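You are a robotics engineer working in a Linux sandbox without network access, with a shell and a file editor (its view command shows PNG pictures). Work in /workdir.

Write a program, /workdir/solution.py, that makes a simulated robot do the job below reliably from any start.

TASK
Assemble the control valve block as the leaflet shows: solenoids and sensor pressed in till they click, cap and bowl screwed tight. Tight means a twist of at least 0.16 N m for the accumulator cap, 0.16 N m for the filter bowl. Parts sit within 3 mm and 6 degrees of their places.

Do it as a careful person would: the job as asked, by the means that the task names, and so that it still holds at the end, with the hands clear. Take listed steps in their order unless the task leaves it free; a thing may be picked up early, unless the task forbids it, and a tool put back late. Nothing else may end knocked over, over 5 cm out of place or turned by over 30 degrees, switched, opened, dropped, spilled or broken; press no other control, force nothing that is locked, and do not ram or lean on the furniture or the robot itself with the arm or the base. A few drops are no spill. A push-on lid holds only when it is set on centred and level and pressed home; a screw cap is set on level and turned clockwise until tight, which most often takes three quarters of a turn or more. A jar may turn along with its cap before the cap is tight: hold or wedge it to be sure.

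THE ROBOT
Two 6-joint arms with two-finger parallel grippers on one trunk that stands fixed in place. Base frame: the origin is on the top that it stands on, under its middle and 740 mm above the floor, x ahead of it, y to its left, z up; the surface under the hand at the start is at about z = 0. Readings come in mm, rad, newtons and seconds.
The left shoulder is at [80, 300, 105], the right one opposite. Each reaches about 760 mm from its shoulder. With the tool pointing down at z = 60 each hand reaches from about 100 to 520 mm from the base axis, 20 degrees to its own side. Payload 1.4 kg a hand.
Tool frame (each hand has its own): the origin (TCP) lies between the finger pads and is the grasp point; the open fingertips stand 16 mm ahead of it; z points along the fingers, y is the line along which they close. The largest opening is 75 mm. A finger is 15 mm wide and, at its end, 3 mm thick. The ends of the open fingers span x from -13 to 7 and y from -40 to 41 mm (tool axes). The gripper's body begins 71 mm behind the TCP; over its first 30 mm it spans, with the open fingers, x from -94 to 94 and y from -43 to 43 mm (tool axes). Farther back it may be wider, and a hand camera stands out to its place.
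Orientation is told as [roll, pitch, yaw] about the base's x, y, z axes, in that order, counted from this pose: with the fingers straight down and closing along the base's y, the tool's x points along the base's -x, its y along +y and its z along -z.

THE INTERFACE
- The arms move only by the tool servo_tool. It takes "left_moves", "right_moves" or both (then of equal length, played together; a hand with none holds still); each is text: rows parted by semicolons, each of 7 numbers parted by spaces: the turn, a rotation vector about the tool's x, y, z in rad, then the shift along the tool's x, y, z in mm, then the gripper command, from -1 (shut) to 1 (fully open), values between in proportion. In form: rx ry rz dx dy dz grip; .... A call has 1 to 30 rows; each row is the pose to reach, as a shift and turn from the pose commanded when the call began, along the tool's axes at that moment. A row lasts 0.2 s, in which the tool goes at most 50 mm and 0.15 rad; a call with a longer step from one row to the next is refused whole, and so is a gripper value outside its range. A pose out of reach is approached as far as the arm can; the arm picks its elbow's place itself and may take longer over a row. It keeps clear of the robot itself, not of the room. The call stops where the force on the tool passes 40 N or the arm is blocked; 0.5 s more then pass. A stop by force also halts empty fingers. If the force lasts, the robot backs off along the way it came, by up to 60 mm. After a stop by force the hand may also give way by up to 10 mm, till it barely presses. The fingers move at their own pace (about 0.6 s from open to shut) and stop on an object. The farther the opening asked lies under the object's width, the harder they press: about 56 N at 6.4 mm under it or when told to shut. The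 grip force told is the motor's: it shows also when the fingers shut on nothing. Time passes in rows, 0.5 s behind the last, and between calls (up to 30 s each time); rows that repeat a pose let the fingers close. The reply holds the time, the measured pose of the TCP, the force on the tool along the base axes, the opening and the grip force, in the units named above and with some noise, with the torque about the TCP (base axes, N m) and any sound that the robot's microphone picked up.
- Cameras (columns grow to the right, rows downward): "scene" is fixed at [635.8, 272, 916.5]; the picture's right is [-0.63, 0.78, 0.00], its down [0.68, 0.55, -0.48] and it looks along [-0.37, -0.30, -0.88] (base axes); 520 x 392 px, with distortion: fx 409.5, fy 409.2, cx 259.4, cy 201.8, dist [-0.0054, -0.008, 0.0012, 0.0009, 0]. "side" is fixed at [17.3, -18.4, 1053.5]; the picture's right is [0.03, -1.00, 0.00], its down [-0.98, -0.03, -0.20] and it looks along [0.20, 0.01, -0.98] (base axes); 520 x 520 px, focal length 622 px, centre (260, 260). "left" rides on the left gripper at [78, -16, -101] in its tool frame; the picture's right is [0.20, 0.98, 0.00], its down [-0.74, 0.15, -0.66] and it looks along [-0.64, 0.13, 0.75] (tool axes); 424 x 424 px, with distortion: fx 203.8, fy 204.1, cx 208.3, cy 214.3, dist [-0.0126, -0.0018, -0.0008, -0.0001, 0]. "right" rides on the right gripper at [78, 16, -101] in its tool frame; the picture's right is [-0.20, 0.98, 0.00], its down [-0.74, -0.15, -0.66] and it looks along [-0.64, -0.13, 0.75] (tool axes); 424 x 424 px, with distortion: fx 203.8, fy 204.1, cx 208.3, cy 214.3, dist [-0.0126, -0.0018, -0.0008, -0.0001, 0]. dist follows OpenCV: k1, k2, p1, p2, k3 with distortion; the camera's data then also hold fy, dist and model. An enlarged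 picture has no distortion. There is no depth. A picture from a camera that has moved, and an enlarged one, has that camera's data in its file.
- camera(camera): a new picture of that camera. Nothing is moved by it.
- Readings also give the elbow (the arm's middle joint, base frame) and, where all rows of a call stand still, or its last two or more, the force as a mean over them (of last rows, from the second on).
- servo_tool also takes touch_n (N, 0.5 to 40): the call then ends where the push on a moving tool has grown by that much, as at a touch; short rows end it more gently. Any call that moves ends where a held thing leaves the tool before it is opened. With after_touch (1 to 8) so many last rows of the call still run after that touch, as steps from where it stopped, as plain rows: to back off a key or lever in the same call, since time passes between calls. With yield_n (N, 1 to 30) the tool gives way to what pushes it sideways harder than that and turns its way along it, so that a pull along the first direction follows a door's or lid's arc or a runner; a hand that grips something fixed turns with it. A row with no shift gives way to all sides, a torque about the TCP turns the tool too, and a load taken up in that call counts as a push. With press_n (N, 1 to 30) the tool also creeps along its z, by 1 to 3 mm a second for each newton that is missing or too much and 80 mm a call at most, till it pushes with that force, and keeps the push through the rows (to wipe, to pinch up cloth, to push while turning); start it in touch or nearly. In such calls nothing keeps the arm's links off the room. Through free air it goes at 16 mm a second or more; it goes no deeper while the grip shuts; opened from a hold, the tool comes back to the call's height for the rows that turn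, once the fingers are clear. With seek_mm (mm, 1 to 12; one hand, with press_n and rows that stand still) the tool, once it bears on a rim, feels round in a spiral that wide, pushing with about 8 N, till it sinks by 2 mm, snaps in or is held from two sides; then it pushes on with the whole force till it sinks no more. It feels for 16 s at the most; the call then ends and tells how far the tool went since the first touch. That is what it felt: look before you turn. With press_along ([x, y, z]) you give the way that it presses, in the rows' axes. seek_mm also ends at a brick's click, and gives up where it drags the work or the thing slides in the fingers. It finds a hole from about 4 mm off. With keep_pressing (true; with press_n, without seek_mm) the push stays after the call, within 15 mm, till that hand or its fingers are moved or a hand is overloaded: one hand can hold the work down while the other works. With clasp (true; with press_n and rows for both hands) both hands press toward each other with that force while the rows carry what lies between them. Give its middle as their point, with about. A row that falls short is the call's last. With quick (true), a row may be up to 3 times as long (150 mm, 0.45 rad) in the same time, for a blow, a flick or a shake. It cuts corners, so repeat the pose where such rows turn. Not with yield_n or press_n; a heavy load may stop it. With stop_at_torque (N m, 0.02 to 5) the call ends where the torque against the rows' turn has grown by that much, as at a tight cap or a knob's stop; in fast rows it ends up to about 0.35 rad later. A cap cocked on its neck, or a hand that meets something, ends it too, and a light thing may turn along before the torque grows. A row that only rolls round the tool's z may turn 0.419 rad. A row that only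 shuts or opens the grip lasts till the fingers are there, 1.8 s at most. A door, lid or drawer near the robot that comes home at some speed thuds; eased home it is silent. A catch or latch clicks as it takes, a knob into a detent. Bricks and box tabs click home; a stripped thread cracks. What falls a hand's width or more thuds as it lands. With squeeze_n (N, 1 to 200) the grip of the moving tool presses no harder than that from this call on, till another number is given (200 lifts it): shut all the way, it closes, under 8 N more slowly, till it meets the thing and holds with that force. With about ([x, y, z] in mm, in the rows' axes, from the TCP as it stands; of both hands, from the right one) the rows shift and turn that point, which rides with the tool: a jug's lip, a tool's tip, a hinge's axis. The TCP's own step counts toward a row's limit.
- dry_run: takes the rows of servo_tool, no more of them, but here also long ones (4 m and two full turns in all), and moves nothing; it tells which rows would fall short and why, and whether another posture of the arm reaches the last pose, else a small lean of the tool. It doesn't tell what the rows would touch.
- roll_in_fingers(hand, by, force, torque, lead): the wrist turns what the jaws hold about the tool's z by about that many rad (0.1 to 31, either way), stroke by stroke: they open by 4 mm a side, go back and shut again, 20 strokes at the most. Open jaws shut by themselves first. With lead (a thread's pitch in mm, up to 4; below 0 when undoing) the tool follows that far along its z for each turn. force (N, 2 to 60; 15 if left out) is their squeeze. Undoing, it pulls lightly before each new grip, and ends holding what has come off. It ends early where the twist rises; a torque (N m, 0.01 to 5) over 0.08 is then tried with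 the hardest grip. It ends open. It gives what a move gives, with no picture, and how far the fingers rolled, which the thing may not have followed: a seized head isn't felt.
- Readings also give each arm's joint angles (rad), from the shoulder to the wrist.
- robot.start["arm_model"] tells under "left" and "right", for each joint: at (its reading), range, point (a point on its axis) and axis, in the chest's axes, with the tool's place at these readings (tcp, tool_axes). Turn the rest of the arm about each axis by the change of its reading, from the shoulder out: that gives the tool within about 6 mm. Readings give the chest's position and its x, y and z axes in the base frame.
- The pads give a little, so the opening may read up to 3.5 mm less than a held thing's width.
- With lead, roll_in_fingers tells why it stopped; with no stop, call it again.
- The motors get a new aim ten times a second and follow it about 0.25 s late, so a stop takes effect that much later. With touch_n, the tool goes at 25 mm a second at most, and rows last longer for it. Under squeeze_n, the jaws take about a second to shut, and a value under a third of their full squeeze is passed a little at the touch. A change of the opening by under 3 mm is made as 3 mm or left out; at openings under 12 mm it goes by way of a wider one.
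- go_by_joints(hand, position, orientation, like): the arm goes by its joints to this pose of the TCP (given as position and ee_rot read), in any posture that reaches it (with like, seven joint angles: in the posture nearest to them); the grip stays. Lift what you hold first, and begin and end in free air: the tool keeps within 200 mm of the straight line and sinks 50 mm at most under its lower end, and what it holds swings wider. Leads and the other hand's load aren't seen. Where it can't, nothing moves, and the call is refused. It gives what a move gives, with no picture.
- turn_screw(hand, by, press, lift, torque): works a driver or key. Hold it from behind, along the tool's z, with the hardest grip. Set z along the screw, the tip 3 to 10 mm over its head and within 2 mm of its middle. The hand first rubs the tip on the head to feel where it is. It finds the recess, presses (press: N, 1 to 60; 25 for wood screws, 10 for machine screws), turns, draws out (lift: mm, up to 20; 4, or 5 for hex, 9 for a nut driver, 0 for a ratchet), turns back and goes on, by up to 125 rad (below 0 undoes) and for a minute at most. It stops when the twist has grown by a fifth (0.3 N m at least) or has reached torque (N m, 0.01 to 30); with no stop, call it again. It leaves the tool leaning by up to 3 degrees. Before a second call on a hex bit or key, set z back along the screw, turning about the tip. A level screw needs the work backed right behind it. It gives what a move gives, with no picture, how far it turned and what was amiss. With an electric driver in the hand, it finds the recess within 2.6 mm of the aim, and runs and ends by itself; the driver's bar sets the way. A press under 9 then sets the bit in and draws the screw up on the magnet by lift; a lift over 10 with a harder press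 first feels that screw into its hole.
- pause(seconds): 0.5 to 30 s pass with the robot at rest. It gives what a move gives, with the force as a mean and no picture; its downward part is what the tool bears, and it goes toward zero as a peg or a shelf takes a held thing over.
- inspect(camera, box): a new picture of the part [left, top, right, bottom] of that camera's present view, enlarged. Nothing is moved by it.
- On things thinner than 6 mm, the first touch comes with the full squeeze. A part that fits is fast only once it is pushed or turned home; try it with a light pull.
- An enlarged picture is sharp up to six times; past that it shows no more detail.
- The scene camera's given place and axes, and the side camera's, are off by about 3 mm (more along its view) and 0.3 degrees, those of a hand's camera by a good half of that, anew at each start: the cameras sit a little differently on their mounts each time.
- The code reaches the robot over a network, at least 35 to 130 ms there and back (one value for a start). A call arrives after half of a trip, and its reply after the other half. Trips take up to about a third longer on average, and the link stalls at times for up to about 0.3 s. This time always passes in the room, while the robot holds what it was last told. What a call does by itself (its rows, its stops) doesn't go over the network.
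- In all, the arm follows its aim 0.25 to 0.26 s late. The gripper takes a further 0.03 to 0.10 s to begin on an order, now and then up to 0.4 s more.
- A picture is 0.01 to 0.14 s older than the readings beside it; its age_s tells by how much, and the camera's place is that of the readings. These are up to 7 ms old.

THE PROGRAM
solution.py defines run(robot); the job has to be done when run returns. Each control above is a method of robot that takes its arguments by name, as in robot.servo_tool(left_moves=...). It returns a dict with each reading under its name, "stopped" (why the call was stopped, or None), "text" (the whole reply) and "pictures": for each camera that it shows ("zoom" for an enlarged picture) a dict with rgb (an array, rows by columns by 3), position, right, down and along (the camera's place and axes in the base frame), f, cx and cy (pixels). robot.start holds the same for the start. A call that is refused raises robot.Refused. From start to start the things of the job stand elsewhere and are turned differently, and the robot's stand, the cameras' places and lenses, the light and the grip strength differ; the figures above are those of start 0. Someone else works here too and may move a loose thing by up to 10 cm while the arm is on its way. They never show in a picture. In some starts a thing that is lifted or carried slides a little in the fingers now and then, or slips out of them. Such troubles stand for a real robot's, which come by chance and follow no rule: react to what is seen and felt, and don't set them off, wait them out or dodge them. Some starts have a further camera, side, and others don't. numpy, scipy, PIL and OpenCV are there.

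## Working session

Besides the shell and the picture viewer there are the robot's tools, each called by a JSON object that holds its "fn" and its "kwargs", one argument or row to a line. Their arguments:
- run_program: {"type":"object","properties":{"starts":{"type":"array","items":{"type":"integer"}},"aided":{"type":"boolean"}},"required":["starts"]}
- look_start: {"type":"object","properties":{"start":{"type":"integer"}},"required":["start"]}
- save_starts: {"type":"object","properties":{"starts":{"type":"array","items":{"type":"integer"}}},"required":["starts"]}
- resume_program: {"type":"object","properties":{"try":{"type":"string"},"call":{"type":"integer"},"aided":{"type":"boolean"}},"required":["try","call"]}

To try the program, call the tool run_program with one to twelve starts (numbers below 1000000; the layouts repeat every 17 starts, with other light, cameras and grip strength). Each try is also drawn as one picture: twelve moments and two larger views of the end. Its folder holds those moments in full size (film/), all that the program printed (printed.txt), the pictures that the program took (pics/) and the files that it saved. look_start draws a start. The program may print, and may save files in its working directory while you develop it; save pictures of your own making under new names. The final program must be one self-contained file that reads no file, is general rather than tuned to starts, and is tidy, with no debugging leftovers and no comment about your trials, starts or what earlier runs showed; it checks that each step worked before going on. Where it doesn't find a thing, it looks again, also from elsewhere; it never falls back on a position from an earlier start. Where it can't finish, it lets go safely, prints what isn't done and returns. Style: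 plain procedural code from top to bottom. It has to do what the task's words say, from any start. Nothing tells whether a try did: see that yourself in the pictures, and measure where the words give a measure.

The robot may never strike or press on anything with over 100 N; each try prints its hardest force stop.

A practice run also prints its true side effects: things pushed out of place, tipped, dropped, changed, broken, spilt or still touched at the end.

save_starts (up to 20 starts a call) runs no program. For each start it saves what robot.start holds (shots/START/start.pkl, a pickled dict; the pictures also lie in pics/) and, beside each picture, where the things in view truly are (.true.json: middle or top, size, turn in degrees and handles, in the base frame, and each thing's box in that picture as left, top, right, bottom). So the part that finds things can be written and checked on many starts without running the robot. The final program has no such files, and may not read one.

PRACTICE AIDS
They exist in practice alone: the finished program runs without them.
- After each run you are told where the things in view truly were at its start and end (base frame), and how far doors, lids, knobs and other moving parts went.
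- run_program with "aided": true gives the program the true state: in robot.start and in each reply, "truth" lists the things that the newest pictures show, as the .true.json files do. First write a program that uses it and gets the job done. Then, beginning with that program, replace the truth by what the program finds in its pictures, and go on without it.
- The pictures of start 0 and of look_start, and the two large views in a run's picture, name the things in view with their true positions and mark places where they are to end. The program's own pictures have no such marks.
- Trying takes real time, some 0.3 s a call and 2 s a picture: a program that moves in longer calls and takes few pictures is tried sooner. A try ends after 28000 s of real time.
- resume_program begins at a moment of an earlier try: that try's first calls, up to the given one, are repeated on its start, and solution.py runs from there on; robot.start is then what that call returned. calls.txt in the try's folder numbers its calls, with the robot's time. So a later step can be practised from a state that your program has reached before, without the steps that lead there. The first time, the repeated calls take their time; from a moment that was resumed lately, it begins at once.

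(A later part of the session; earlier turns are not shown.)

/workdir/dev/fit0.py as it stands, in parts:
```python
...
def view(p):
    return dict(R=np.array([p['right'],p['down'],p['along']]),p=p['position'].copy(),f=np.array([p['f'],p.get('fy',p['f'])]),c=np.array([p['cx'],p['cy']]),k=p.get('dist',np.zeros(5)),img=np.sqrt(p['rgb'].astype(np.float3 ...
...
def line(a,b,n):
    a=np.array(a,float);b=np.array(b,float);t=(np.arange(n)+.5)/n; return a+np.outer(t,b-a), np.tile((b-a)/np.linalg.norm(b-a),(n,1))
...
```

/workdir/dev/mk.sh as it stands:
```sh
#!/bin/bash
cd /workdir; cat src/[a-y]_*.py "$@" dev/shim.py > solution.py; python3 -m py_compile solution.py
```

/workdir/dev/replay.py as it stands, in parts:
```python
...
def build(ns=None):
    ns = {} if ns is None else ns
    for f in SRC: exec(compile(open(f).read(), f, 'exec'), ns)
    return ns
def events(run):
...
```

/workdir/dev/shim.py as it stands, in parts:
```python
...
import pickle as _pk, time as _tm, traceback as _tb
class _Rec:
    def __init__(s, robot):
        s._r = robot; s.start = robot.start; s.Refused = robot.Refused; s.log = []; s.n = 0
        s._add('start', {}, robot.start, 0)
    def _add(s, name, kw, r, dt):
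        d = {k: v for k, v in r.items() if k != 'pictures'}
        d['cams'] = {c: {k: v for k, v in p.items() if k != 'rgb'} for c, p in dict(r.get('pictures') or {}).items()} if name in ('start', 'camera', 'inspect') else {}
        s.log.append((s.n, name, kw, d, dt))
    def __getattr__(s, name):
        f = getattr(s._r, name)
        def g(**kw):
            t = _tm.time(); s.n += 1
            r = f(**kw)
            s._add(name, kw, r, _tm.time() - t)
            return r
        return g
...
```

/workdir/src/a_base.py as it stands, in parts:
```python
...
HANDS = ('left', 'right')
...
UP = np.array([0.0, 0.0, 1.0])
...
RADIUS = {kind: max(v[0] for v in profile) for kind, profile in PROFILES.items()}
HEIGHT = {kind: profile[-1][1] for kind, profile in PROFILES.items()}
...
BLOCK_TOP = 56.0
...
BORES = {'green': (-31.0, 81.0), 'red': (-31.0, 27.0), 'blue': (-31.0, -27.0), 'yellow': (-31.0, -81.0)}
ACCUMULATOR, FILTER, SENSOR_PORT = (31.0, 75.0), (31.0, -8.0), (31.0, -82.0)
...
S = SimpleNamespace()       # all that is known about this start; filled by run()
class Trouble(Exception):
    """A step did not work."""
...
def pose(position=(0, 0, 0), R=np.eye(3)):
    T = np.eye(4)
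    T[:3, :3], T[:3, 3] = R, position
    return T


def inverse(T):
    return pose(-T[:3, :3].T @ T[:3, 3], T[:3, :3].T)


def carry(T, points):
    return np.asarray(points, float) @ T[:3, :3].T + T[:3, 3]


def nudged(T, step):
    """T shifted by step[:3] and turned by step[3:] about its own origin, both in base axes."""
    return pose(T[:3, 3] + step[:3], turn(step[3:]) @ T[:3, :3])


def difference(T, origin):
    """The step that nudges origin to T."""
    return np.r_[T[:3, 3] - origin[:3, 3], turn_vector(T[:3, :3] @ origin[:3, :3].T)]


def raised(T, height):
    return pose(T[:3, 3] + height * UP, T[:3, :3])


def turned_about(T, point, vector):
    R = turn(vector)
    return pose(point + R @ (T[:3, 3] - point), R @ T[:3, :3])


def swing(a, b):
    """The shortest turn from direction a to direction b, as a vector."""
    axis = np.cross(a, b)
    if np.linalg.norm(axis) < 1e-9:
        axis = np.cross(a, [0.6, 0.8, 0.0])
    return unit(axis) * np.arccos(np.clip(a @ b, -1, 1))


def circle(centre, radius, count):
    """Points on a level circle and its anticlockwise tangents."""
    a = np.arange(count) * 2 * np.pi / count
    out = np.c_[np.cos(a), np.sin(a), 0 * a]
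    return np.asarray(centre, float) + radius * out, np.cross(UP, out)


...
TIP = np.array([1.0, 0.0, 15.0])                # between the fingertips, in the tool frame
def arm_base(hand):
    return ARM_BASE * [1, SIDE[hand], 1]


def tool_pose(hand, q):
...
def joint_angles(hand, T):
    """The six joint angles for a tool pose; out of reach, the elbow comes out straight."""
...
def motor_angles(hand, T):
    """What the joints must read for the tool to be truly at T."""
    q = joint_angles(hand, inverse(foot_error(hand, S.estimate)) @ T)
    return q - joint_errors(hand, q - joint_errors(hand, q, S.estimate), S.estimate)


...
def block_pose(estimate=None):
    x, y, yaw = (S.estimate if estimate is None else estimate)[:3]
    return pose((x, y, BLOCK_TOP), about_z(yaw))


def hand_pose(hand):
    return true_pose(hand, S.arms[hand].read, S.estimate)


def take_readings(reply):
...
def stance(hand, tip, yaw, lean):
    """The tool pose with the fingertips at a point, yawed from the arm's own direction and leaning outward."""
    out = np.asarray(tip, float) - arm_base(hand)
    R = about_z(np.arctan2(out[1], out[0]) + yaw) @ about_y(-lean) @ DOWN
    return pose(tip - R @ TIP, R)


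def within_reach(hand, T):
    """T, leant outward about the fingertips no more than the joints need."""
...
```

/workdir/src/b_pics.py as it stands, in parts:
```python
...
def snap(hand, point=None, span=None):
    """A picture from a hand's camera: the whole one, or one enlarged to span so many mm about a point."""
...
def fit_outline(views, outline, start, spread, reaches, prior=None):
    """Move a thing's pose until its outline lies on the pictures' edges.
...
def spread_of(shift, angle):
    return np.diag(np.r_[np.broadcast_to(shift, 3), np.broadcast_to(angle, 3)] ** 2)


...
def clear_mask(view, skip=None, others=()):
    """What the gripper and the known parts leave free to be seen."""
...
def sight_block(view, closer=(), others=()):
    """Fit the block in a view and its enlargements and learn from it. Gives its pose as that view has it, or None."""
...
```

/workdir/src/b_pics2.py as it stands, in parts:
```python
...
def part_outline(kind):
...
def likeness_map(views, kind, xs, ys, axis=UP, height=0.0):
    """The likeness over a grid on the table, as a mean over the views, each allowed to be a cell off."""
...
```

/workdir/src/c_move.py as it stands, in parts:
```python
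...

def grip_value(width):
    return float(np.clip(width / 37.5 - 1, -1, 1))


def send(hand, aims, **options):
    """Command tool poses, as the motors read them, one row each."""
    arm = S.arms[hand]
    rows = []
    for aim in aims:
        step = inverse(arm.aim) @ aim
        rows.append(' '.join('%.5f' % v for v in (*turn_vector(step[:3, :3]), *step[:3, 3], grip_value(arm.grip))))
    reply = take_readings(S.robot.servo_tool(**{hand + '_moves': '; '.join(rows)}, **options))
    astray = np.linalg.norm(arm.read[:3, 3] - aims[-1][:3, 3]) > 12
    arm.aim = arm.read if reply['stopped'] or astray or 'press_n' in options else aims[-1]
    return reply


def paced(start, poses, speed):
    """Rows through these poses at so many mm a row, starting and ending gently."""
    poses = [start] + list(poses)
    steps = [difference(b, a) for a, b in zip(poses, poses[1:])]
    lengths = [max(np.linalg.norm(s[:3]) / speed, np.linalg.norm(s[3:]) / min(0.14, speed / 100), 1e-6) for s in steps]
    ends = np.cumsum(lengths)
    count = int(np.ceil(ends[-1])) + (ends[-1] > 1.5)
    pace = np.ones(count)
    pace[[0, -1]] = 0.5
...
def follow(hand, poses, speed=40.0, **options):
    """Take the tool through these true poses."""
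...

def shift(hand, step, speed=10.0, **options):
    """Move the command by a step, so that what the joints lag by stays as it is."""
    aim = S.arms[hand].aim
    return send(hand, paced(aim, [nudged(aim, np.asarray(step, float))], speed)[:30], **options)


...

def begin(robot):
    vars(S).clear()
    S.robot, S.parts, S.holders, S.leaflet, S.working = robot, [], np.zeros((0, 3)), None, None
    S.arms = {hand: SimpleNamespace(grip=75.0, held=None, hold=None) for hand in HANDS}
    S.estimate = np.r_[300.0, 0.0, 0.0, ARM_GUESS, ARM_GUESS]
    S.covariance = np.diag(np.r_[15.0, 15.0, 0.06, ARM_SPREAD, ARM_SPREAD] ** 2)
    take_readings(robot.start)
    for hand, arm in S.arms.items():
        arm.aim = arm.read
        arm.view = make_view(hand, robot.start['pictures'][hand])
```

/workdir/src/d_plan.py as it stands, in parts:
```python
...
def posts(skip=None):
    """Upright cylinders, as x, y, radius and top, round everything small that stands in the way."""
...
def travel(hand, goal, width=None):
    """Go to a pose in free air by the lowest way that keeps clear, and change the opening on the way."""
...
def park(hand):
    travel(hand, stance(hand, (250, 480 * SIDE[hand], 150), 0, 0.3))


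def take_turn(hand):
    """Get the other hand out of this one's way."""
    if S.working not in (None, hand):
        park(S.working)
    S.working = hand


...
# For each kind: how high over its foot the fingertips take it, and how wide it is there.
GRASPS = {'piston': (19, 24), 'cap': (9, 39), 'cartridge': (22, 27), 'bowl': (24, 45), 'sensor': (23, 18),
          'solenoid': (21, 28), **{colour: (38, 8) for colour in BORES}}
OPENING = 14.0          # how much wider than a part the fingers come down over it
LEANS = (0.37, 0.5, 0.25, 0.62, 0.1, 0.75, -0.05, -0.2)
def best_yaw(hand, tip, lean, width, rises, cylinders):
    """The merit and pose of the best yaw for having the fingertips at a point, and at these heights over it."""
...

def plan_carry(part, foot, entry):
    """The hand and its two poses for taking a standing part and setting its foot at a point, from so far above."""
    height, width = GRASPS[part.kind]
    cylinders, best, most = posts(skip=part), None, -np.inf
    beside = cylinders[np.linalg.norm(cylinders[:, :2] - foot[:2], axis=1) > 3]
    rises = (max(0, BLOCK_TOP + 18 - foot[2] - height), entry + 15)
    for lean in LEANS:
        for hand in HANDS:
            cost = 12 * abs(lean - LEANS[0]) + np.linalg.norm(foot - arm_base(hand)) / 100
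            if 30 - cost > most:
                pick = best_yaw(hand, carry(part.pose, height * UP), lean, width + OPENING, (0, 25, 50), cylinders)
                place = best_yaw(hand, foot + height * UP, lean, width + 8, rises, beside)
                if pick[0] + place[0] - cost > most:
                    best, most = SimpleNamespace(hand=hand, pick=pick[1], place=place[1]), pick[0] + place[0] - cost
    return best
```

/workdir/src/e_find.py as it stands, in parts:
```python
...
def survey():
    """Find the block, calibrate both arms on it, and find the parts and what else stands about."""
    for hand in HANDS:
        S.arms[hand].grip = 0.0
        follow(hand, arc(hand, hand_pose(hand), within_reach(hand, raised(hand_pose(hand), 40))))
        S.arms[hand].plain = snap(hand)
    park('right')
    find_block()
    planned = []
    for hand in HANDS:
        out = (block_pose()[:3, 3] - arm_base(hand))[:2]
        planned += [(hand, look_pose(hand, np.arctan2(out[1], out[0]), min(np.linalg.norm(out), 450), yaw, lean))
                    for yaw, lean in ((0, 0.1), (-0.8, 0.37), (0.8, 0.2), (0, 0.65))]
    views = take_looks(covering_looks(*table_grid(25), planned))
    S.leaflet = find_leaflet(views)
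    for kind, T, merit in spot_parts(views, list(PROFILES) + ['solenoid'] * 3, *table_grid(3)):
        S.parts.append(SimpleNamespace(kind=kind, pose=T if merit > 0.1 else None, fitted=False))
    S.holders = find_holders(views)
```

```bash
cd /workdir && cut -c1-400 runs/013_start0/notes.txt
```

```text
2 arrive [   4.3  -10.1   -1.8    2.4    1.3    2.8] [  -1.1   -0.9    3.4] [   2.1   -1.6    1.6]
3 hold   [   4.3  -10.1   -2.2    2.7    1.3    2.8] [  -1.1   -0.9    3.5] [   0.1    0.9    0.2]
4 hold   [   4.3  -10.1   -2.2    2.7    1.3    2.8] [  -1.1   -0.9    3.5] [   1.2   -0.1    1.1]
5 hold   [   4.1   -9.7   -2.5    2.8    1.2    2.7] [  -1.0   -0.9    3.5] [   0.1    0.9    0.7]
6 hold   [   4.1   -9.7   -2.5    2.8    1.2    2.7] [  -1.0   -0.9    3.5] [   0.1    0.2    0.6]
7 hold   [   4.1   -9.7   -2.9    3.1    1.2    2.7] [  -1.0   -0.9    3.6] [   0.5    0.1    0.1]
8 hold   [   4.1   -9.7   -2.9    3.1    1.2    2.7] [  -1.0   -0.9    3.6] [   0.8    0.6    0.5]
9 pause  [   4.0   -9.4   -3.3    3.1    1.2    2.5] [  -0.9   -0.9    3.6] [   0.9    0.0    0.7]
10 step   [   0.3    1.2   -5.0    3.8    0.1    0.3] [   0.2   -0.2    1.0]
10        [   5.4   -7.5   -8.7    5.8    1.7    3.9] [  -0.5   -1.5    4.6] [  -0.2   -0.4    0.1]
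11 hold   [   5.4   -7.5   -8.7    5.8    1.7    3.9] [  -0.5   -1.5    4.6] [   0.7    0.3   -0.1]
12 hold   [   5.1   -7.7   -8.6    5.8    1.6    3.6] [  -0.5   -1.4    4.6] [  -0.7    0.2   -0.7]
13 hold   [   5.1   -7.7   -8.2    5.4    1.6    3.6] [  -0.5   -1.4    4.5] [  -0.2   -0.3   -1.6]
14 hold   [   5.3   -8.1   -7.8    5.4    1.6    3.8] [  -0.6   -1.4    4.5] [  -0.9    0.3   -0.7]
15 step   [   4.4    4.3   -8.6    4.3    1.6    4.1] [   0.3   -1.6    1.1]
15        [   4.3   -3.0   -7.7    7.2    2.8    6.6] [  -0.7   -1.0    2.9] [  -0.9    0.7    0.4]
16 hold   [   4.5   -3.4   -7.0    6.8    2.9    6.7] [  -0.8   -1.0    2.8] [   0.5    0.6   -0.3]
17 hold   [   4.5   -3.4   -7.0    6.8    2.9    6.7] [  -0.8   -1.0    2.8] [   0.3    0.1   -0.1]
18 hold   [   4.5   -3.4   -7.0    6.8    2.9    6.7] [  -0.8   -1.0    2.8] [   0.0   -0.2   -1.3]
19 hold   [   4.5   -3.4   -7.0    6.8    2.9    6.7] [  -0.8   -1.0    2.8] [  -0.4    0.7    0.1]
20 step   [  -8.3    4.3    0.5   -4.7   -3.0   -7.7] [   2.2    1.6   -1.2]
20        [   0.3   -0.2   -5.0    1.7    0.3    2.8] [   0.5   -0.5    1.5] [  -0.5    0.5    0.1]
21 hold   [   0.3   -0.2   -5.0    1.7    0.3    2.8] [   0.5   -0.5    1.5] [   0.0    0.9   -0.5]
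22 hold   [   0.3   -0.2   -4.5    1.3    0.3    2.8] [   0.5   -0.5    1.4] [  -0.2    0.1   -0.7]
23 hold   [   0.3   -0.2   -4.5    1.3    0.3    2.8] [   0.5   -0.5    1.4] [  -0.3    0.9   -0.6]
24 hold   [   0.3   -0.2   -4.5    1.3    0.3    2.8] [   0.5   -0.5    1.4] [  -1.2    0.3   -0.2]
25 step   [   5.5   -4.4    4.2    0.2    2.0    5.1] [  -1.8   -0.9    0.1]
25        [   0.9   -4.6   -0.8    1.9    1.3    5.3] [  -0.6   -0.1    1.5] [  -2.9    1.5   -2.0]
26 hold   [   2.4   -4.6   -0.4    1.5    1.8    6.7] [  -0.8   -0.5    1.4] [   0.2    0.3   -0.2]
27 hold   [   2.4   -4.6   -0.4    1.5    1.8    6.7] [  -0.8   -0.5    1.4] [  -0.6    0.2   -0.2]
28 hold   [   2.4   -4.6   -0.4    1.5    1.8    6.7] [  -0.8   -0.5    1.4] [  -0.2    0.5   -0.4]
29 hold   [   2.4   -4.6   -0.4    1.5    1.8    6.7] [  -0.8   -0.5    1.4] [  -1.3    0.7   -0.2]
30 step   [   1.6   -2.9    4.8   -1.9    0.6    1.5] [  -0.9   -0.1   -0.5]
30        [   3.6   -7.4    4.2   -0.4    2.3    7.8] [  -1.5   -0.4    1.0] [   1.1   -0.1    0.1]
31 hold   [   3.4   -7.0    3.8   -0.4    2.2    7.6] [  -1.4   -0.4    1.0] [  -0.3    0.6    0.8]
32 hold   [   3.4   -7.0    3.8   -0.4    2.2    7.6] [  -1.4   -0.4    1.0] [  -0.1    0.0   -0.5]
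33 hold   [   3.4   -7.0    3.8   -0.4    2.2    7.6] [  -1.4   -0.4    1.0] [   1.1   -0.9    0.4]
34 hold   [   3.4   -7.0    3.8   -0.4    2.2    7.6] [  -1.4   -0.4    1.0] [   0.6    0.4    0.5]
35 step   [  14.5   -7.9   14.3   -6.5    5.3   13.5] [  -3.8   -2.8   -1.6]
35        [   1.2   -9.9   12.2   -7.9    2.7    3.6] [  -1.1    0.5   -0.4] [   1.1    0.0    1.1]
36 hold   [   0.7   -9.7   12.1   -7.9    2.5    3.2] [  -1.0    0.6   -0.4] [   1.3    1.1   -0.5]
37 hold   [   0.7   -9.7   12.1   -7.9    2.5    3.2] [  -1.0    0.6   -0.4] [   1.1    0.1    0.5]
38 hold   [   0.7   -9.7   11.7   -7.5    2.5    3.2] [  -1.0    0.6   -0.3] [   0.8   -0.8    0.9]
39 hold   [   0.7   -9.7   11.7   -7.5    2.5    3.2] [  -1.0    0.6   -0.3] [   1.4   -0.9    1.0]
40 dither 0.004 [  -3.1   -2.4   -2.9    1.8   -4.9   -0.4] [   0.2    0.1    1.5] [   1.2   -0.4    0.0]
41 dither 0.004 [  -1.8   -1.1    1.4   -2.8   -5.1   -1.0] [   0.2   -0.4    0.0] [  -0.5   -1.0   -1.1]
42 dither 0.004 [  -3.5   -1.0    5.4   -5.9   -5.1   -0.8] [   0.3    0.2   -1.0] [  -0.7   -0.5   -0.7]
43 dither 0.004 [  -1.4   -4.8    7.9   -4.6   -2.3    1.2] [  -0.8    0.4   -0.7] [  -0.5   -0.2    0.1]
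44 dither 0.004 [   0.8   -3.0    0.3    2.2   -0.2    1.4] [  -0.8    0.0    0.7] [   1.2   -0.4    1.9]
45 dither 0.004 [  -2.0    1.4   -0.1   -2.8   -1.2   -1.2] [   0.9    0.1   -0.3] [   1.0   -0.1    0.3]
46 dither 0.008 [   2.0    1.8   -2.7    0.4    0.1   -0.3] [   0.2   -0.8    0.3] [   0.1   -0.7    0.5]
47 dither 0.008 [   1.7    1.9   -1.9   -1.5    2.9    4.1] [   0.6   -0.6    0.1] [  -0.7    0.1   -0.2]
48 dither 0.008 [  -0.1    2.7   -1.3   -0.9    0.7   -1.2] [   0.6   -0.1   -0.4] [   1.6   -0.6    0.0]
49 dither 0.008 [   2.8    0.1   -1.5   -2.1    2.4    0.5] [   0.5   -0.8    0.5] [   0.0   -0.2   -0.4]
50 dither 0.008 [  -1.8    1.5   -2.3   -1.7   -0.8   -0.1] [   1.1   -0.1    0.3] [  -0.5    0.5    0.2]
51 dither 0.008 [   0.5    0.4    2.1   -5.0    2.0    2.1] [   0.7   -0.3   -0.5] [  -1.3    0.4   -0.4]
52 dither 0.016 [  -0.4   -1.4   -0.9   -0.1    2.5   -4.4] [   0.5    0.6    0.7] [  -0.3    1.0   -1.9]
53 dither 0.016 [  -3.5    3.2   -4.9   -1.7   -3.7   -2.6] [   1.7   -0.3    0.6] [  -0.8    0.5   -0.6]
54 dither 0.016 [  -2.3   -2.1   -0.5    0.1    1.7   -1.4] [   0.5    0.9    0.7] [  -0.7    0.7    0.1]
55 dither 0.016 [  -1.5   -2.6    0.3   -3.1   -0.3    1.2] [   0.7    0.0    0.8] [  -0.7    0.2   -0.3]
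56 dither 0.016 [  -0.7   -0.1    0.3   -3.6    1.0    1.9] [   0.8   -0.1    0.1] [  -0.5    0.3    1.0]
57 dither 0.016 [  -4.2    1.6    2.1   -2.2   -6.4   -4.2] [   0.3    0.3   -1.0] [   0.4    0.4   -0.3]
58 long   [  -4.6    1.1    0.6   -2.2   -6.9   -5.5] [   0.7    0.2   -0.4] [  -1.4    0.2   -1.2]
59 long   [  -0.7   -2.4    0.3   -1.5   -5.4   -1.8] [  -0.2   -0.6    0.7] [  -1.2    0.6   -0.9]
60 long   [  -2.9   -5.5    1.8    0.2   -6.3   -3.9] [  -0.6    0.4    1.1] [  -0.1   -0.6   -0.9]
61 long   [  -1.5   -2.9    4.6   -5.3   -5.7   -2.6] [  -0.1   -0.4   -0.3] [   2.0   -0.4    0.7]
62 long   [  -2.1   -4.1    1.9   -3.4   -5.9   -3.1] [   0.1   -0.3    0.8] [   0.2    0.1   -0.1]
63 long   [  -0.5    1.1   -5.6    2.0   -3.0   -0.7] [   0.5   -0.6    1.3] [   0.0    0.0   -0.4]
64 long   [  -2.6   -2.5   -2.0    2.0   -3.8   -2.7] [  -0.0    0.4    1.2] [   0.4   -0.2    0.7]
65 long   [  -2.1   -0.8   -4.8    5.2   -3.6   -2.2] [  -0.2    0.2    1.4] [   0.9   -0.3   -1.1]
66 down   [  -0.9   -1.1   -2.1    4.7   -3.6   -2.0] [  -0.8    0.1    0.7] [  -0.6   -1.1    1.2]
67 down   [   0.3   -0.8    0.8   -0.4   -3.1   -0.9] [  -0.4   -0.5    0.0] [   0.3   -0.6    0.9]
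68 down   [  -0.9    0.3   -4.9    1.1   -2.8   -0.2] [   0.6   -0.6    1.3] [   0.6    0.0   -0.3]
69 down   [  -1.7    0.6   -2.4    2.3   -3.1   -0.9] [   0.0    0.0    0.4] [   0.3   -0.7    0.2]
70 down   [  -2.4   -0.7   -5.2    2.4   -3.4   -1.6] [   0.6   -0.1    1.6] [   0.5    0.0    0.7]
71 down   [  -1.1   -1.5   -6.1    7.1   -2.9   -0.3] [  -0.4    0.0    1.9] [  -0.2    1.1    0.8]
72 up     [  -2.0   -1.1   -7.3    7.9   -3.2   -1.2] [  -0.2    0.2    2.1] [  -0.5    0.0   -0.2]
73 up     [  -2.1   -0.0  -11.7   10.3   -3.3   -1.2] [   0.2    0.0    3.0] [   0.7   -0.7   -0.9]
74 up     [  -1.5    0.5  -13.1   11.0   -3.0   -0.7] [   0.2   -0.2    3.2] [   0.6    0.9   -0.6]
75 up     [  -1.3    4.9  -15.3    8.9   -3.0   -0.5] [   1.2   -0.8    2.7] [   0.8    1.1    0.1]
76 up     [  -0.3    7.1  -19.0   10.4   -2.6    0.4] [   1.5   -1.3    3.1] [  -0.3    0.2    0.6]
77 up     [   1.5    6.0   -5.8    3.2   -2.3    1.2] [   0.2   -1.2   -0.2] [  -0.5   -0.2   -0.3]
78 t: 128.9
left_position: [330.2, 152.7, 157.3]
left_ee_rot: [-0.007, -0.379, -0.491]
left_contact_force: [-0.5, 0.1, -0.8]
left_mean force: [-0.4, -0.15, -0.36]
left_wrist_torque: [-0.04, -0.03, 0.03]
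left_grip_width: 75.0
left_grasp_force: 0.0
left_joint angles: [0.496, -0.042, 0.0, 1.742, 1.061, 1.566, 0.003]
left_elbow: [68.0, 295.9, 369.1]
right_position: [397.9, -296.9, 120.1]
right_ee_rot: [0.004, 0.031, 0.005]
right_contact_force: [0.8, -0.5, -1.2]
right_mean force: [0.1, -0.07, 0.11]
right_wrist_torque: [0.0, 0.0, 0.0]
right_grip_width: 75.0
right_grasp_force: 0.0
right_joint angles: [0.007, 0.461, 0.0, 1.279, 1.431, 1.567, 0.002]
right_elbow: [198.1, -299.0, 340.9]
left joints allow a turn about the tool's z of: [2.094, -2.094]
chest position: [-0.0, -0.1, 105.0]
chest axes: [[1.0, 0.0, 0.0], [0.0, 1.0, 0.0], [0.0, 0.0, 1.0]]
78 ['stopped', 'text', 't', 'left_position', 'left_ee_rot', 'left_contact_force', 'left_mean force', 'left_wrist_torque', 'left_grip_width', 'left_grasp_force', 'left_joint angles', 'left_elbow', 'right_position', 'right_ee_rot', 'right_contact_force', 'right_mean force', 'right_wrist_torque', 'right_grip_width', 'right_grasp_force', 'right_joint angles', 'right_elbow', "left joints allow a turn a
```

```bash
cd /workdir && python3 - <<'EOF'
import re
s=open('src/c_move.py').read()
a=s.index('def shift(hand'); b=s.index('def begin(robot)')
s=s[:a]+'''def move(hand, goal, speed=10.0):
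    """Go straight to a pose near by."""
    if follow(hand, [goal], speed)['stopped']:
        raise Trouble('the %s hand was stopped' % hand)


def rise(hand, height, speed=15.0):
    """Go straight up, leaning only where the joints need it."""
    here = hand_pose(hand)
    poses = [within_reach(hand, raised(here, h)) for h in np.linspace(0, height, int(height / 10) + 2)[1:]]
    follow(hand, [T for T in poses if T is not None] or [here], speed)


def settle(hand, goal, within=0.5):
    """Stand exactly at a pose. A dying tremor frees the joints from their friction; what is left over is corrected."""
    arm, q = S.arms[hand], motor_angles(hand, goal)
    tremor = [tool_pose(hand, q + size * TREMOR) for size in (1, 1, -0.8, -0.8, 0.6, 0.6, -0.4, -0.4, 0.2, 0.2, 0, 0)]
    for gain in (0.9, 0.6, 0.5, 0.5):
        if send(hand, paced(arm.aim, tremor[-1:], 10)[-18:] + tremor)['stopped']:
            raise Trouble('the %s hand was stopped' % hand)
        miss = difference(goal, hand_pose(hand))
        arm.aim = nudged(arm.aim, -gain * miss)
        note('   settle', miss * [1, 1, 1, 57, 57, 57])
        if np.hypot(*miss[:2]) < within and abs(miss[2]) < 3 * within:
            break


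def set_grip(hand, width):
    S.arms[hand].grip = width
    return send(hand, [S.arms[hand].aim] * 2)


'''+s[b:]
s=s.replace('''def grip_value(width):''','''TREMOR = 0.008 * np.array([0.5, 0.5, -1, 1, 1, 1])


def grip_value(width):''')
s=s.replace('''    arm.aim = arm.read if reply['stopped'] or astray or 'press_n' in options else aims[-1]
    return reply
''','''    arm.aim = arm.read if reply['stopped'] or astray or 'press_n' in options else aims[-1]
    if reply['stopped'] or astray or 'heard' in reply['text']: note('   !!', reply['stopped'], astray, heard(reply), arm.width, arm.force)
    if arm.held is not None and arm.width < 3:
        part, arm.held = arm.held, None
        part.last = carry(hand_pose(hand), TIP)
        raise Trouble('the %s slipped out of the fingers' % part.kind)
    return reply


def heard(reply):
    return ' '.join(line for line in reply['text'].splitlines() if line.startswith('heard'))
''')
open('src/c_move.py','w').write(s)

s=open('src/d_plan.py').read()
s=s.replace("'piston': (19, 24)","'piston': (21, 24)")
open('src/d_plan.py','w').write(s)
s=open('src/e_find.py').read()
s=s.replace("pose=T if merit > 0.1 else None, fitted=False))","pose=T if merit > 0.1 else None, last=T[:3, 3], fitted=False))")
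open('src/e_find.py','w').write(s)
EOF
cat > src/f_work.py <<'EOF'


# ---------------------------------------------------------------- taking a part

FINE = [3, 2, 1.6, 1.5, 1.2, 1.2]


def middle_of(kind, T):
    return carry(T, HEIGHT[kind] / 2 * UP)


def close_up(hand, kind, T):
    return snap(hand, middle_of(kind, T), 1.4 * np.hypot(HEIGHT[kind], 2 * RADIUS[kind]))


def best_fit(view, mask, kind, starts, spread):
    fits = [fit_outline([(view, mask)], part_outline(kind), T, spread, FINE) for T in starts]
    return max(fits, key=lambda fit: fit.matched * fit.share)


def examine(hand, part, reach):
    """Measure the pose of a loose part near where it was thought to be. Tells whether it is there."""
    whole = snap(hand)
    sight_block(whole)
    foot, near = part.pose[:3, 3], np.arange(-reach, reach + 0.1, 1.5)
    merit = likeness_map([whole], part.kind, foot[0] + near, foot[1] + near, part.pose[:3, 2], foot[2])[0]
    i, j = np.unravel_index(merit.argmax(), merit.shape)
    T = pose(foot + [near[i], near[j], 0], part.pose[:3, :3])
    close = close_up(hand, part.kind, T)
    mask = clear_mask(close, part)
    fit = best_fit(close, mask, part.kind, [T], spread_of([3, 3, 2], [0.004, 0.004, 1e-4]))
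    note('examine', part.kind, 'merit %.2f' % merit.max(), 'moved', fit.pose[:3, 3] - foot, 'at', fit.pose[:3, 3], 'share %.2f' % fit.share, fit.matched)
    if fit.share < 0.65:
        tilted = [turned_about(T, middle_of(part.kind, T), 0.2 * axis) for axis in circle((0, 0, 0), 1, 8)[0]]
        other = best_fit(close, mask, part.kind, tilted, spread_of([3, 3, 2], [0.1, 0.1, 1e-4]))
        note('   tilted', other.pose[:3, 3], other.pose[:3, 2], 'share %.2f' % other.share, other.matched)
        fit = other if other.share > fit.share + 0.1 else fit
    found = fit.share > 0.5 and merit.max() > 0.08
    part.pose, part.last = fit.pose if found else None, foot
    return found


def check_hold(hand, view):
    """Measure how the part lies in the fingers; it may have slid or swung."""
    arm, here = S.arms[hand], hand_pose(hand)
    kind, T = arm.held.kind, here @ arm.hold
    spread = spread_of(1.5, [0.02, 0.02, 1e-4])
    starts = [pose(T[:3, 3] - slid * T[:3, 2], T[:3, :3]) for slid in (0, 3, 6, 9, -3)]
    fit = best_fit(view, view.free, kind, starts, spread)
    if fit.share < 0.6:
        starts = [turned_about(nudged(each, np.r_[aside * here[:3, 0], 0, 0, 0]), carry(here, TIP / 2), angle * here[:3, 1])
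                  for each in starts for aside in (0, 3, -3) for angle in np.arange(-0.3, 0.31, 0.1)]
        fit = best_fit(view, view.free, kind, starts, spread)
    d = difference(fit.pose, T)
    note('hold', 'change', d[:3] @ here[:3, :3], d[3:] @ here[:3, :3] * 57, 'share %.2f' % fit.share, fit.matched, 'w', arm.width)
    if fit.share > 0.45:
        arm.hold = inverse(here) @ fit.pose


def take(hand, part, pick):
    """Take a standing part with the tool turned as at pick, and lift it."""
    arm, (height, width) = S.arms[hand], GRASPS[part.kind]
    above = HEIGHT[part.kind] - height

    def grasp():
        return pose(carry(part.pose, height * UP) - pick[:3, :3] @ TIP, pick[:3, :3])

    take_turn(hand)
    travel(hand, within_reach(hand, raised(pick, above + 25)), width + OPENING)
    if not examine(hand, part, 12):
        raise Trouble('the %s is not where it was' % part.kind)
    settle(hand, raised(grasp(), above + 8), 1.5)
    move(hand, raised(grasp(), 2))
    if not examine(hand, part, 3):
        rise(hand, above + 25)
        raise Trouble('the %s is not where it was' % part.kind)
    settle(hand, grasp(), 0.8)
    set_grip(hand, 0)
    note('width', arm.width)
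    if not -4.5 < arm.width - width < 1.5:
        set_grip(hand, width + OPENING)
        rise(hand, above + 25)
        raise Trouble('the fingers missed the %s' % part.kind)
    arm.held, arm.hold, part.pose = part, inverse(hand_pose(hand)) @ part.pose, None
    rise(hand, 40)
    check_hold(hand, close_up(hand, part.kind, hand_pose(hand) @ arm.hold))


def let_go(hand, T):
    """Open the fingers and draw them up off the part, which then stands at T."""
    arm = S.arms[hand]
    part, arm.held = arm.held, None
    set_grip(hand, GRASPS[part.kind][1] + 8)
    part.pose = T
    rise(hand, carry(T, HEIGHT[part.kind] * UP)[2] + 18 - carry(hand_pose(hand), TIP)[2])


# ---------------------------------------------------------------- putting it in

def seat_of(kind, place):
    """Heights of a part's foot over the block's face: at the first rim, at the narrowest, when let go, and home."""
    first, narrow, free, home = {'piston': (10, 10, -4, -10), 'cap': (24, 10, 0, 2), 'cartridge': (10, 10, 1, 0),
                                 'bowl': (45, 10, 0, 2), 'sensor': (0, 0, -7, -12),
                                 'solenoid': (16, 0, -4, -6)}.get(kind, (0, -6, -33, -40))
    return SimpleNamespace(place=np.array([*place, 0.0]), first=first, narrow=narrow, free=free, home=home)


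def pose_for(hand, base, foot):
    """The tool pose, yawed as it is now, at which the held part stands upright with its foot at a point of base."""
    here = hand_pose(hand)
    T = here @ S.arms[hand].hold
    here = turned_about(here, T[:3, 3], swing(T[:3, 2], base[:3, 2]))
    return pose(here[:3, 3] + carry(base, foot) - T[:3, 3], here[:3, :3])


def foot_in(hand, base):
    return (inverse(base) @ hand_pose(hand) @ S.arms[hand].hold)[:3, 3]


def plan_place(hand, foot, entry):
    """The tool pose for setting the held part upright with its foot at a point, or None."""
    arm = S.arms[hand]
    part, arm.held = arm.held, None
    height, lean = carry(inverse(arm.hold), TIP)[2], np.arctan2(-arm.hold[0, 2], -arm.hold[2, 2])
    merit, T = best_place(hand, part, foot, height, lean, entry)
    arm.held = part
    return T


def regard(hand, seat):
    """Look at the held part and its seat together. Gives the block's pose as seen from here."""
    arm = S.arms[hand]
    kind, T = arm.held.kind, hand_pose(hand) @ arm.hold
    whole = snap(hand)
    mouth = carry(block_pose(), seat.place + seat.first * UP)
    close = snap(hand, (carry(T, 0.8 * HEIGHT[kind] * UP) + mouth) / 2, HEIGHT[kind] + 45)
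    block = sight_block(whole, [close], [SimpleNamespace(kind=kind, pose=T)])
    check_hold(hand, close)
    note('regard', None if block is None else difference(block, block_pose()) * [1, 1, 1, 57, 57, 57])
    return block_pose() if block is None else block


def lower(hand, block, place, depth):
    """Lower the held part over a place till its foot is at a depth, or stands on something. Gives its height then."""
    arm, aim = S.arms[hand], foot_in(hand, block)[2]
    start, aside = pose_for(hand, block, place), np.zeros(3)
    while True:
        foot = foot_in(hand, block)
        note('   lower', foot - place, 'lag %.1f' % (foot[2] - aim), arm.force)
        if foot[2] < depth + 1 or foot[2] - aim > 6:
            return foot[2]
        aim -= np.clip(foot[2] - depth, 2, 4)
        aside = np.clip(aside + 0.3 * (place - foot) * [1, 1, 0], -1.5, 1.5)
        move(hand, pose(start[:3, 3] + block[:3, :3] @ (aside + aim * UP), start[:3, :3]), 3)


def insert(hand, seat, least):
    """Bring the held part into its seat, at least till its foot is at a height. Gives the block's pose as seen."""
    entry = seat.first - seat.home
    T = plan_place(hand, carry(block_pose(), seat.place + seat.home * UP), entry)
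    if T is None:
        raise Trouble('the %s cannot be put in as it is held' % S.arms[hand].held.kind)
    travel(hand, raised(T, entry + 20))
    block = regard(hand, seat)
    for aside in [np.zeros(3)] * 2 + list(circle((0, 0, 0), 1.5, 4)[0]):
        settle(hand, pose_for(hand, block, seat.place + (seat.first + 5) * UP), 1.0)
        block = regard(hand, seat)
        settle(hand, pose_for(hand, block, seat.place + aside + (seat.first + 4) * UP))
        if lower(hand, block, seat.place + aside, seat.free) < least:
            return block
        note('STALL')
    raise Trouble('the %s does not go in' % S.arms[hand].held.kind)


def press_home(hand, block, seat):
    """Press the held part down till it clicks."""
    arm = S.arms[hand]
    for force in (18, 24, 29):
        reply = send(hand, [arm.aim] * 12, press_n=force, press_along=list(-UP @ arm.aim[:3, :3]))
        note('press', force, foot_in(hand, block) - seat.place, arm.force, heard(reply))
        if 'snap' in heard(reply) or 'click' in heard(reply):
            return
    raise Trouble('the %s does not click' % arm.held.kind)


def check_seat(hand, part, seat):
    """Measure where a part sits on the block."""
    whole = snap(hand)
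    close = close_up(hand, part.kind, part.pose)
    block = sight_block(whole, [close])
    block = block_pose() if block is None else block
    mask = clear_mask(close, part)
    starts = [block @ pose(seat.place + (seat.home + z) * UP) for z in (0, 3, 6, 9)]

    def outline(eye):
        points, tangents, tints = part_outline(part.kind)(eye)
        out = points[:, 2] > seat.narrow - seat.home + 2 if part.kind not in ('cap', 'bowl') else points[:, 2] > -1
        if part.kind in BORES: out = points[:, 2] > 38
        return points[out], tangents[out], tints[out]
    fits = [fit_outline([(close, mask)], outline, T, spread_of([1, 1, 2], [0.02, 0.02, 1e-4]), FINE) for T in starts]
    for fit in fits:
        T = inverse(block) @ fit.pose
        note('seat', part.kind, T[:3, 3] - seat.place, T[:2, 2] * 57, 'share %.2f' % fit.share, fit.matched)


# ---------------------------------------------------------------- screwing

def screw(part, seat):
    height, width = GRASPS[part.kind]
    tip = carry(part.pose, height * UP)
    hand = min(HANDS, key=lambda h: np.linalg.norm(tip - arm_base(h)))
    arm = S.arms[hand]
    R = stance(hand, tip, 0, 0)[:3, :3]
    goal = pose(tip + TIP[2] * UP, R)
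    take_turn(hand)
    travel(hand, within_reach(hand, raised(goal, HEIGHT[part.kind] - height + 20)), width + OPENING)
    checkpoint()
    check_seat(hand, part, seat)
    settle(hand, raised(goal, HEIGHT[part.kind] - height + 6), 1.5)
    settle(hand, goal)
    for k in range(3):
        reply = take_readings(S.robot.roll_in_fingers(hand=hand, by=12.0, force=25, torque=0.25, lead=2.0))
        arm.aim, arm.grip = arm.read, arm.width
        note('roll', difference(hand_pose(hand), goal) * [1, 1, 1, 57, 57, 57], '\n'.join(l for l in reply['text'].splitlines() if not l.startswith(('right_' if hand == 'left' else 'left_', 'chest'))))
        check_seat(hand, part, seat)
        if reply['stopped']: break
    rise(hand, HEIGHT[part.kind] - height + 20)


# ---------------------------------------------------------------- the job

STEPS = [('piston', ACCUMULATOR), ('cap', ACCUMULATOR), ('cartridge', FILTER), ('bowl', FILTER), ('sensor', SENSOR_PORT),
         *BORES.items(), *[('solenoid', place) for place in BORES.values()]]


def fit_part(kind, place):
    seat = seat_of(kind, place)
    foot = carry(block_pose(), seat.place + seat.home * UP)
    loose = [part for part in S.parts if part.kind == kind and not part.fitted and part.pose is not None]
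    part = min(loose, key=lambda part: np.linalg.norm(part.pose[:3, 3] - foot))
    plan = plan_carry(part, foot, seat.first - seat.home)
    hand = plan.hand
    note('=====', kind, hand, joint_angles(hand, plan.pick), joint_angles(hand, plan.place))
    take(hand, part, plan.pick)
    block = insert(hand, seat, seat.narrow - 1.5 if kind not in ('cap', 'bowl') else seat.narrow + 2)
    if kind in ('sensor', 'solenoid'):
        press_home(hand, block, seat)
    z = foot_in(hand, block)[2] if kind in ('cap', 'bowl') else seat.home
    let_go(hand, block_pose() @ pose(seat.place + z * UP))
    check_seat(hand, part, seat)
    if kind in ('cap', 'bowl'):
        screw(part, seat)
    part.fitted = True


def run(robot):
    begin(robot)
    survey()
    note('block', S.estimate[:3], [(p.kind, p.last[:2]) for p in S.parts], len(S.holders))
    for kind, place in STEPS:
        checkpoint()
        fit_part(kind, place)
    park(S.working)
EOF
python3 - <<'EOF'
s=open('/workdir/src/d_plan.py').read()
a=s.index('def plan_carry')
s=s[:a]+'''def best_place(hand, part, foot, height, lean, entry):
    """The merit and pose for setting a part's foot at a point from so far above, held so high and with this lean."""
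    cylinders = posts(skip=part)
    beside = cylinders[np.linalg.norm(cylinders[:, :2] - foot[:2], axis=1) > 3]
    rises = (max(0, BLOCK_TOP + 18 - foot[2] - height), entry + 20)
    return best_yaw(hand, foot + height * UP, lean, GRASPS[part.kind][1] + 8, rises, beside)


def plan_carry(part, foot, entry):
    """The hand and its two poses for taking a standing part and setting its foot at a point, from so far above."""
    height, width = GRASPS[part.kind]
    cylinders, best, most = posts(skip=part), None, -np.inf
    for lean in LEANS:
        for hand in HANDS:
            cost = 12 * abs(lean - LEANS[0]) + np.linalg.norm(foot - arm_base(hand)) / 100
            if 30 - cost > most:
                pick = best_yaw(hand, carry(part.pose, height * UP), lean, width + OPENING, (0, 25, 50), cylinders)
                place = best_place(hand, part, foot, height, lean, entry)
                if pick[0] + place[0] - cost > most:
                    best, most = SimpleNamespace(hand=hand, pick=pick[1], place=place[1]), pick[0] + place[0] - cost
    return best
'''
open('/workdir/src/d_plan.py','w').write(s)
s=open('/workdir/dev/shim.py').read()
s=s.replace("class _Rec:",'''_LOG = open('notes.txt', 'w')
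np.set_printoptions(precision=2, suppress=True, linewidth=250)
def note(*a): print(S.robot.n, *a, file=_LOG, flush=True)
def checkpoint():
    d = {k: v for k, v in vars(S).items() if k != 'robot'}
    _pk.dump(d, open('state_%d.pkl' % S.robot.n, 'wb'))
class _Rec:''')
open('/workdir/dev/shim.py','w').write(s)
s=open('/workdir/dev/replay.py').read()
s=s.replace("    ns = {} if ns is None else ns\n","    ns = {} if ns is None else ns\n    ns.setdefault('note', lambda *a: None); ns.setdefault('checkpoint', lambda *a: None)\n")
open('/workdir/dev/replay.py','w').write(s)
EOF
cat > dev/e8.py <<'EOF'

STEPS = STEPS[:4]
EOF
dev/mk.sh dev/e8.py; cat dev/fake.py; head -5 runs/012_start0/calls.txt | cut -c1-200
```

```text
"""Kinematic stand-in for the robot: checks that a program runs and keeps the row limits."""
import pickle,sys,json,numpy as np
sys.path.insert(0,'/workdir')
import solution as m
from scipy.spatial.transform import Rotation as Rot
class R:
    class Refused(Exception): pass
    def __init__(s,i):
        s.start=pickle.load(open(f'/workdir/shots/{i}/start.pkl','rb')); s.r=dict(s.start); s.start['truth']=json.load(open(f'/workdir/shots/{i}/pics/000_side.true.json'))['things']; s.rows=0; s.calls=0
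    def servo_tool(s,**kw):
        for h in ('left','right'):
            if h+'_moves' in kw:
                rows=np.array([[float(x) for x in r.split()] for r in kw[h+'_moves'].split(';')]); assert len(rows)<=30
                T=m.pose(s.r[h+'_position'],Rot.from_euler('xyz',s.r[h+'_ee_rot']).as_matrix()@m.DOWN); P=T
                for r in rows:
                    N=T@m.pose(r[3:6],m.turn(r[:3])); d=m.difference(N,P); P=N
                    assert np.linalg.norm(d[:3])<=50 and np.linalg.norm(d[3:])<=.15,d
                s.r[h+'_position']=P[:3,3]; s.r[h+'_ee_rot']=Rot.from_matrix(P[:3,:3]@m.DOWN).as_euler('xyz'); s.rows+=len(rows); s.calls+=1
        return s.r
    def camera(s,camera): return s.start
r=R(int(sys.argv[1])); m._run(r); print(r.rows,r.calls)
1 1.5 s servo_tool
2 1.5 s camera
3 2.5 s servo_tool
4 2.5 s camera
5 4.7 s servo_tool
```

{"fn": "run_program", "kwargs": {
  "starts": [0,3]
}}

```text
start 0: the program ran to its end; ended at 126 s after 88 calls; force stops 0; side effects: none; picture: runs/014_start0/film.png
truly, at the start (base frame, mm): green valve spool middle [445.0, -72.0, 28.0], turned -124.0 degrees; red valve spool middle [260.0, 275.0, 32.0], turned -90.0 degrees; blue valve spool middle [406.0, 82.0, 28.0], turned 60.0 degrees; yellow valve spool middle [260.0, 235.0, 32.0], turned -90.0 degrees; accumulator piston middle [483.0, 157.0, 17.0], turned 163.0 degrees; filter cartridge middle [176.0, 47.0, 23.0], turned -176.0 degrees; shift solenoid middle [175.0, -48.0, 27.0], turned 51.0 degrees; shift solenoid middle [431.0, -131.0, 27.0], turned -118.0 degrees; shift solenoid middle [339.0, -286.0, 27.0], turned -105.0 degrees; shift solenoid middle [433.0, -258.0, 27.0], turned 65.0 degrees; accumulator cap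 middle [478.0, 267.0, 14.0], turned -172.0 degrees; filter bowl middle [369.0, 154.0, 26.0], turned -75.0 degrees; pressure sensor middle [108.0, -24.0, 22.0], turned -28.0 degrees; leaflet middle [595.0, -125.0, 133.0], turned -87.0 degrees; small seal box middle [635.0, -470.0, 24.0], turned -92.0 degrees; small seal bin middle [653.0, -470.0, 38.0], turned -91.0 degrees
truly, at the end (base frame, mm): green valve spool middle [445.0, -72.0, 28.0], turned -124.0 degrees; red valve spool middle [260.0, 275.0, 32.0], turned -90.0 degrees; blue valve spool middle [406.0, 82.0, 28.0], turned 60.0 degrees; yellow valve spool middle [260.0, 235.0, 32.0], turned -90.0 degrees; accumulator piston middle [340.0, 25.0, 61.0], turned 138.0 degrees; filter cartridge middle [176.0, 47.0, 23.0], turned -176.0 degrees; shift solenoid middle [175.0, -48.0, 27.0], turned 51.0 degrees; shift solenoid middle [431.0, -131.0, 27.0], turned -118.0 degrees; shift solenoid middle [339.0, -286.0, 27.0], turned -105.0 degrees; shift solenoid middle [433.0, -258.0, 27.0], turned 65.0 degrees; accumulator cap middle [441.0, 221.0, 14.0], turned -173.0 degrees; filter bowl middle [369.0, 154.0, 26.0], turned -75.0 degrees; pressure sensor middle [108.0, -24.0, 22.0], turned -28.0 degrees; leaflet middle [595.0, -125.0, 133.0], turned -87.0 degrees; small seal box middle [635.0, -470.0, 24.0], turned -92.0 degrees; small plug box middle [635.0, -600.0, 24.0], turned -90.0 degrees
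Traceback (most recent call last):
  File "solution.py", line 1389, in run
    _run(rec)
    ~~~~^^^^^
  File "solution.py", line 1356, in run
    fit_part(kind, place)
    ~~~~~~~~^^^^^^^^^^^^^
  File "solution.py", line 1338, in fit_part
    take(hand, part, plan.pick)
    ~~~~^^^^^^^^^^^^^^^^^^^^^^^
  File "solution.py", line 1165, in take
    raise Trouble('the %s is not where it was' % part.kind)
<run_path>.Trouble: the cap is not where it was

start 3: the program ran to its end; ended at 315 s after 122 calls; force stops 0; side effects: none; picture: runs/014_start3/film.png
truly, at the start (base frame, mm): green valve spool middle [143.0, 198.0, 28.0], turned -107.0 degrees; red valve spool middle [260.0, 475.0, 32.0], turned -90.0 degrees; blue valve spool middle [324.0, 368.0, 28.0], turned 77.0 degrees; yellow valve spool middle [260.0, 435.0, 32.0], turned -90.0 degrees; accumulator piston middle [387.0, 553.0, 17.0], turned 36.0 degrees; filter cartridge middle [186.0, 184.0, 23.0], turned -162.0 degrees; shift solenoid middle [208.0, -140.0, 27.0], turned -77.0 degrees; shift solenoid middle [400.0, 181.0, 27.0], turned 122.0 degrees; shift solenoid middle [305.0, -65.0, 27.0], turned -124.0 degrees; shift solenoid middle [221.0, -50.0, 27.0], turned 155.0 degrees; accumulator cap middle [465.0, 152.0, 14.0], turned 60.0 degrees; filter bowl middle [559.0, 492.0, 26.0], turned -144.0 degrees; pressure sensor middle [446.0, -119.0, 22.0], turned -78.0 degrees; small seal box middle [635.0, -270.0, 24.0], turned -92.0 degrees; small plug box middle [635.0, -400.0, 24.0], turned -90.0 degrees; small seal bin middle [653.0, -270.0, 38.0], turned -91.0 degrees
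truly, at the end (base frame, mm): green valve spool middle [143.0, 198.0, 28.0], turned -107.0 degrees; red valve spool middle [260.0, 475.0, 32.0], turned -90.0 degrees; blue valve spool middle [324.0, 368.0, 28.0], turned 77.0 degrees; yellow valve spool middle [260.0, 435.0, 32.0], turned -90.0 degrees; accumulator piston middle [340.0, 225.0, 61.0], turned -16.0 degrees; filter cartridge middle [186.0, 184.0, 23.0], turned -162.0 degrees; shift solenoid middle [208.0, -140.0, 27.0], turned -77.0 degrees; shift solenoid middle [455.0, 220.0, 14.0], turned 125.0 degrees; shift solenoid middle [305.0, -65.0, 27.0], turned -124.0 degrees; shift solenoid middle [221.0, -50.0, 27.0], turned 155.0 degrees; accumulator cap middle [340.0, 225.0, 71.0], turned 152.0 degrees; filter bowl middle [559.0, 492.0, 26.0], turned -144.0 degrees; pressure sensor middle [446.0, -119.0, 22.0], turned -78.0 degrees; leaflet middle [640.0, 132.0, 133.0], turned -83.0 degrees; small plug box middle [635.0, -400.0, 24.0], turned -90.0 degrees; small plug bin middle [653.0, -400.0, 38.0], turned -89.0 degrees
Traceback (most recent call last):
  File "solution.py", line 1389, in run
    _run(rec)
    ~~~~^^^^^
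  File "solution.py", line 1356, in run
    fit_part(kind, place)
    ~~~~~~~~^^^^^^^^^^^^^
  File "solution.py", line 1338, in fit_part
    take(hand, part, plan.pick)
    ~~~~^^^^^^^^^^^^^^^^^^^^^^^
  File "solution.py", line 1163, in take
    travel(hand, within_reach(hand, raised(pick, above + 25)), width + OPENING)
    ~~~~~~^^^^^^^^^^^^^^^^^^^^^^^^^^^^^^^^^^^^^^^^^^^^^^^^^^^^^^^^^^^^^^^^^^^^^
  File "solution.py", line 939, in travel
    raise Trouble('there is no clear way for the %s hand' % hand)
<run_path>.Trouble: there is no clear way for the left hand
```

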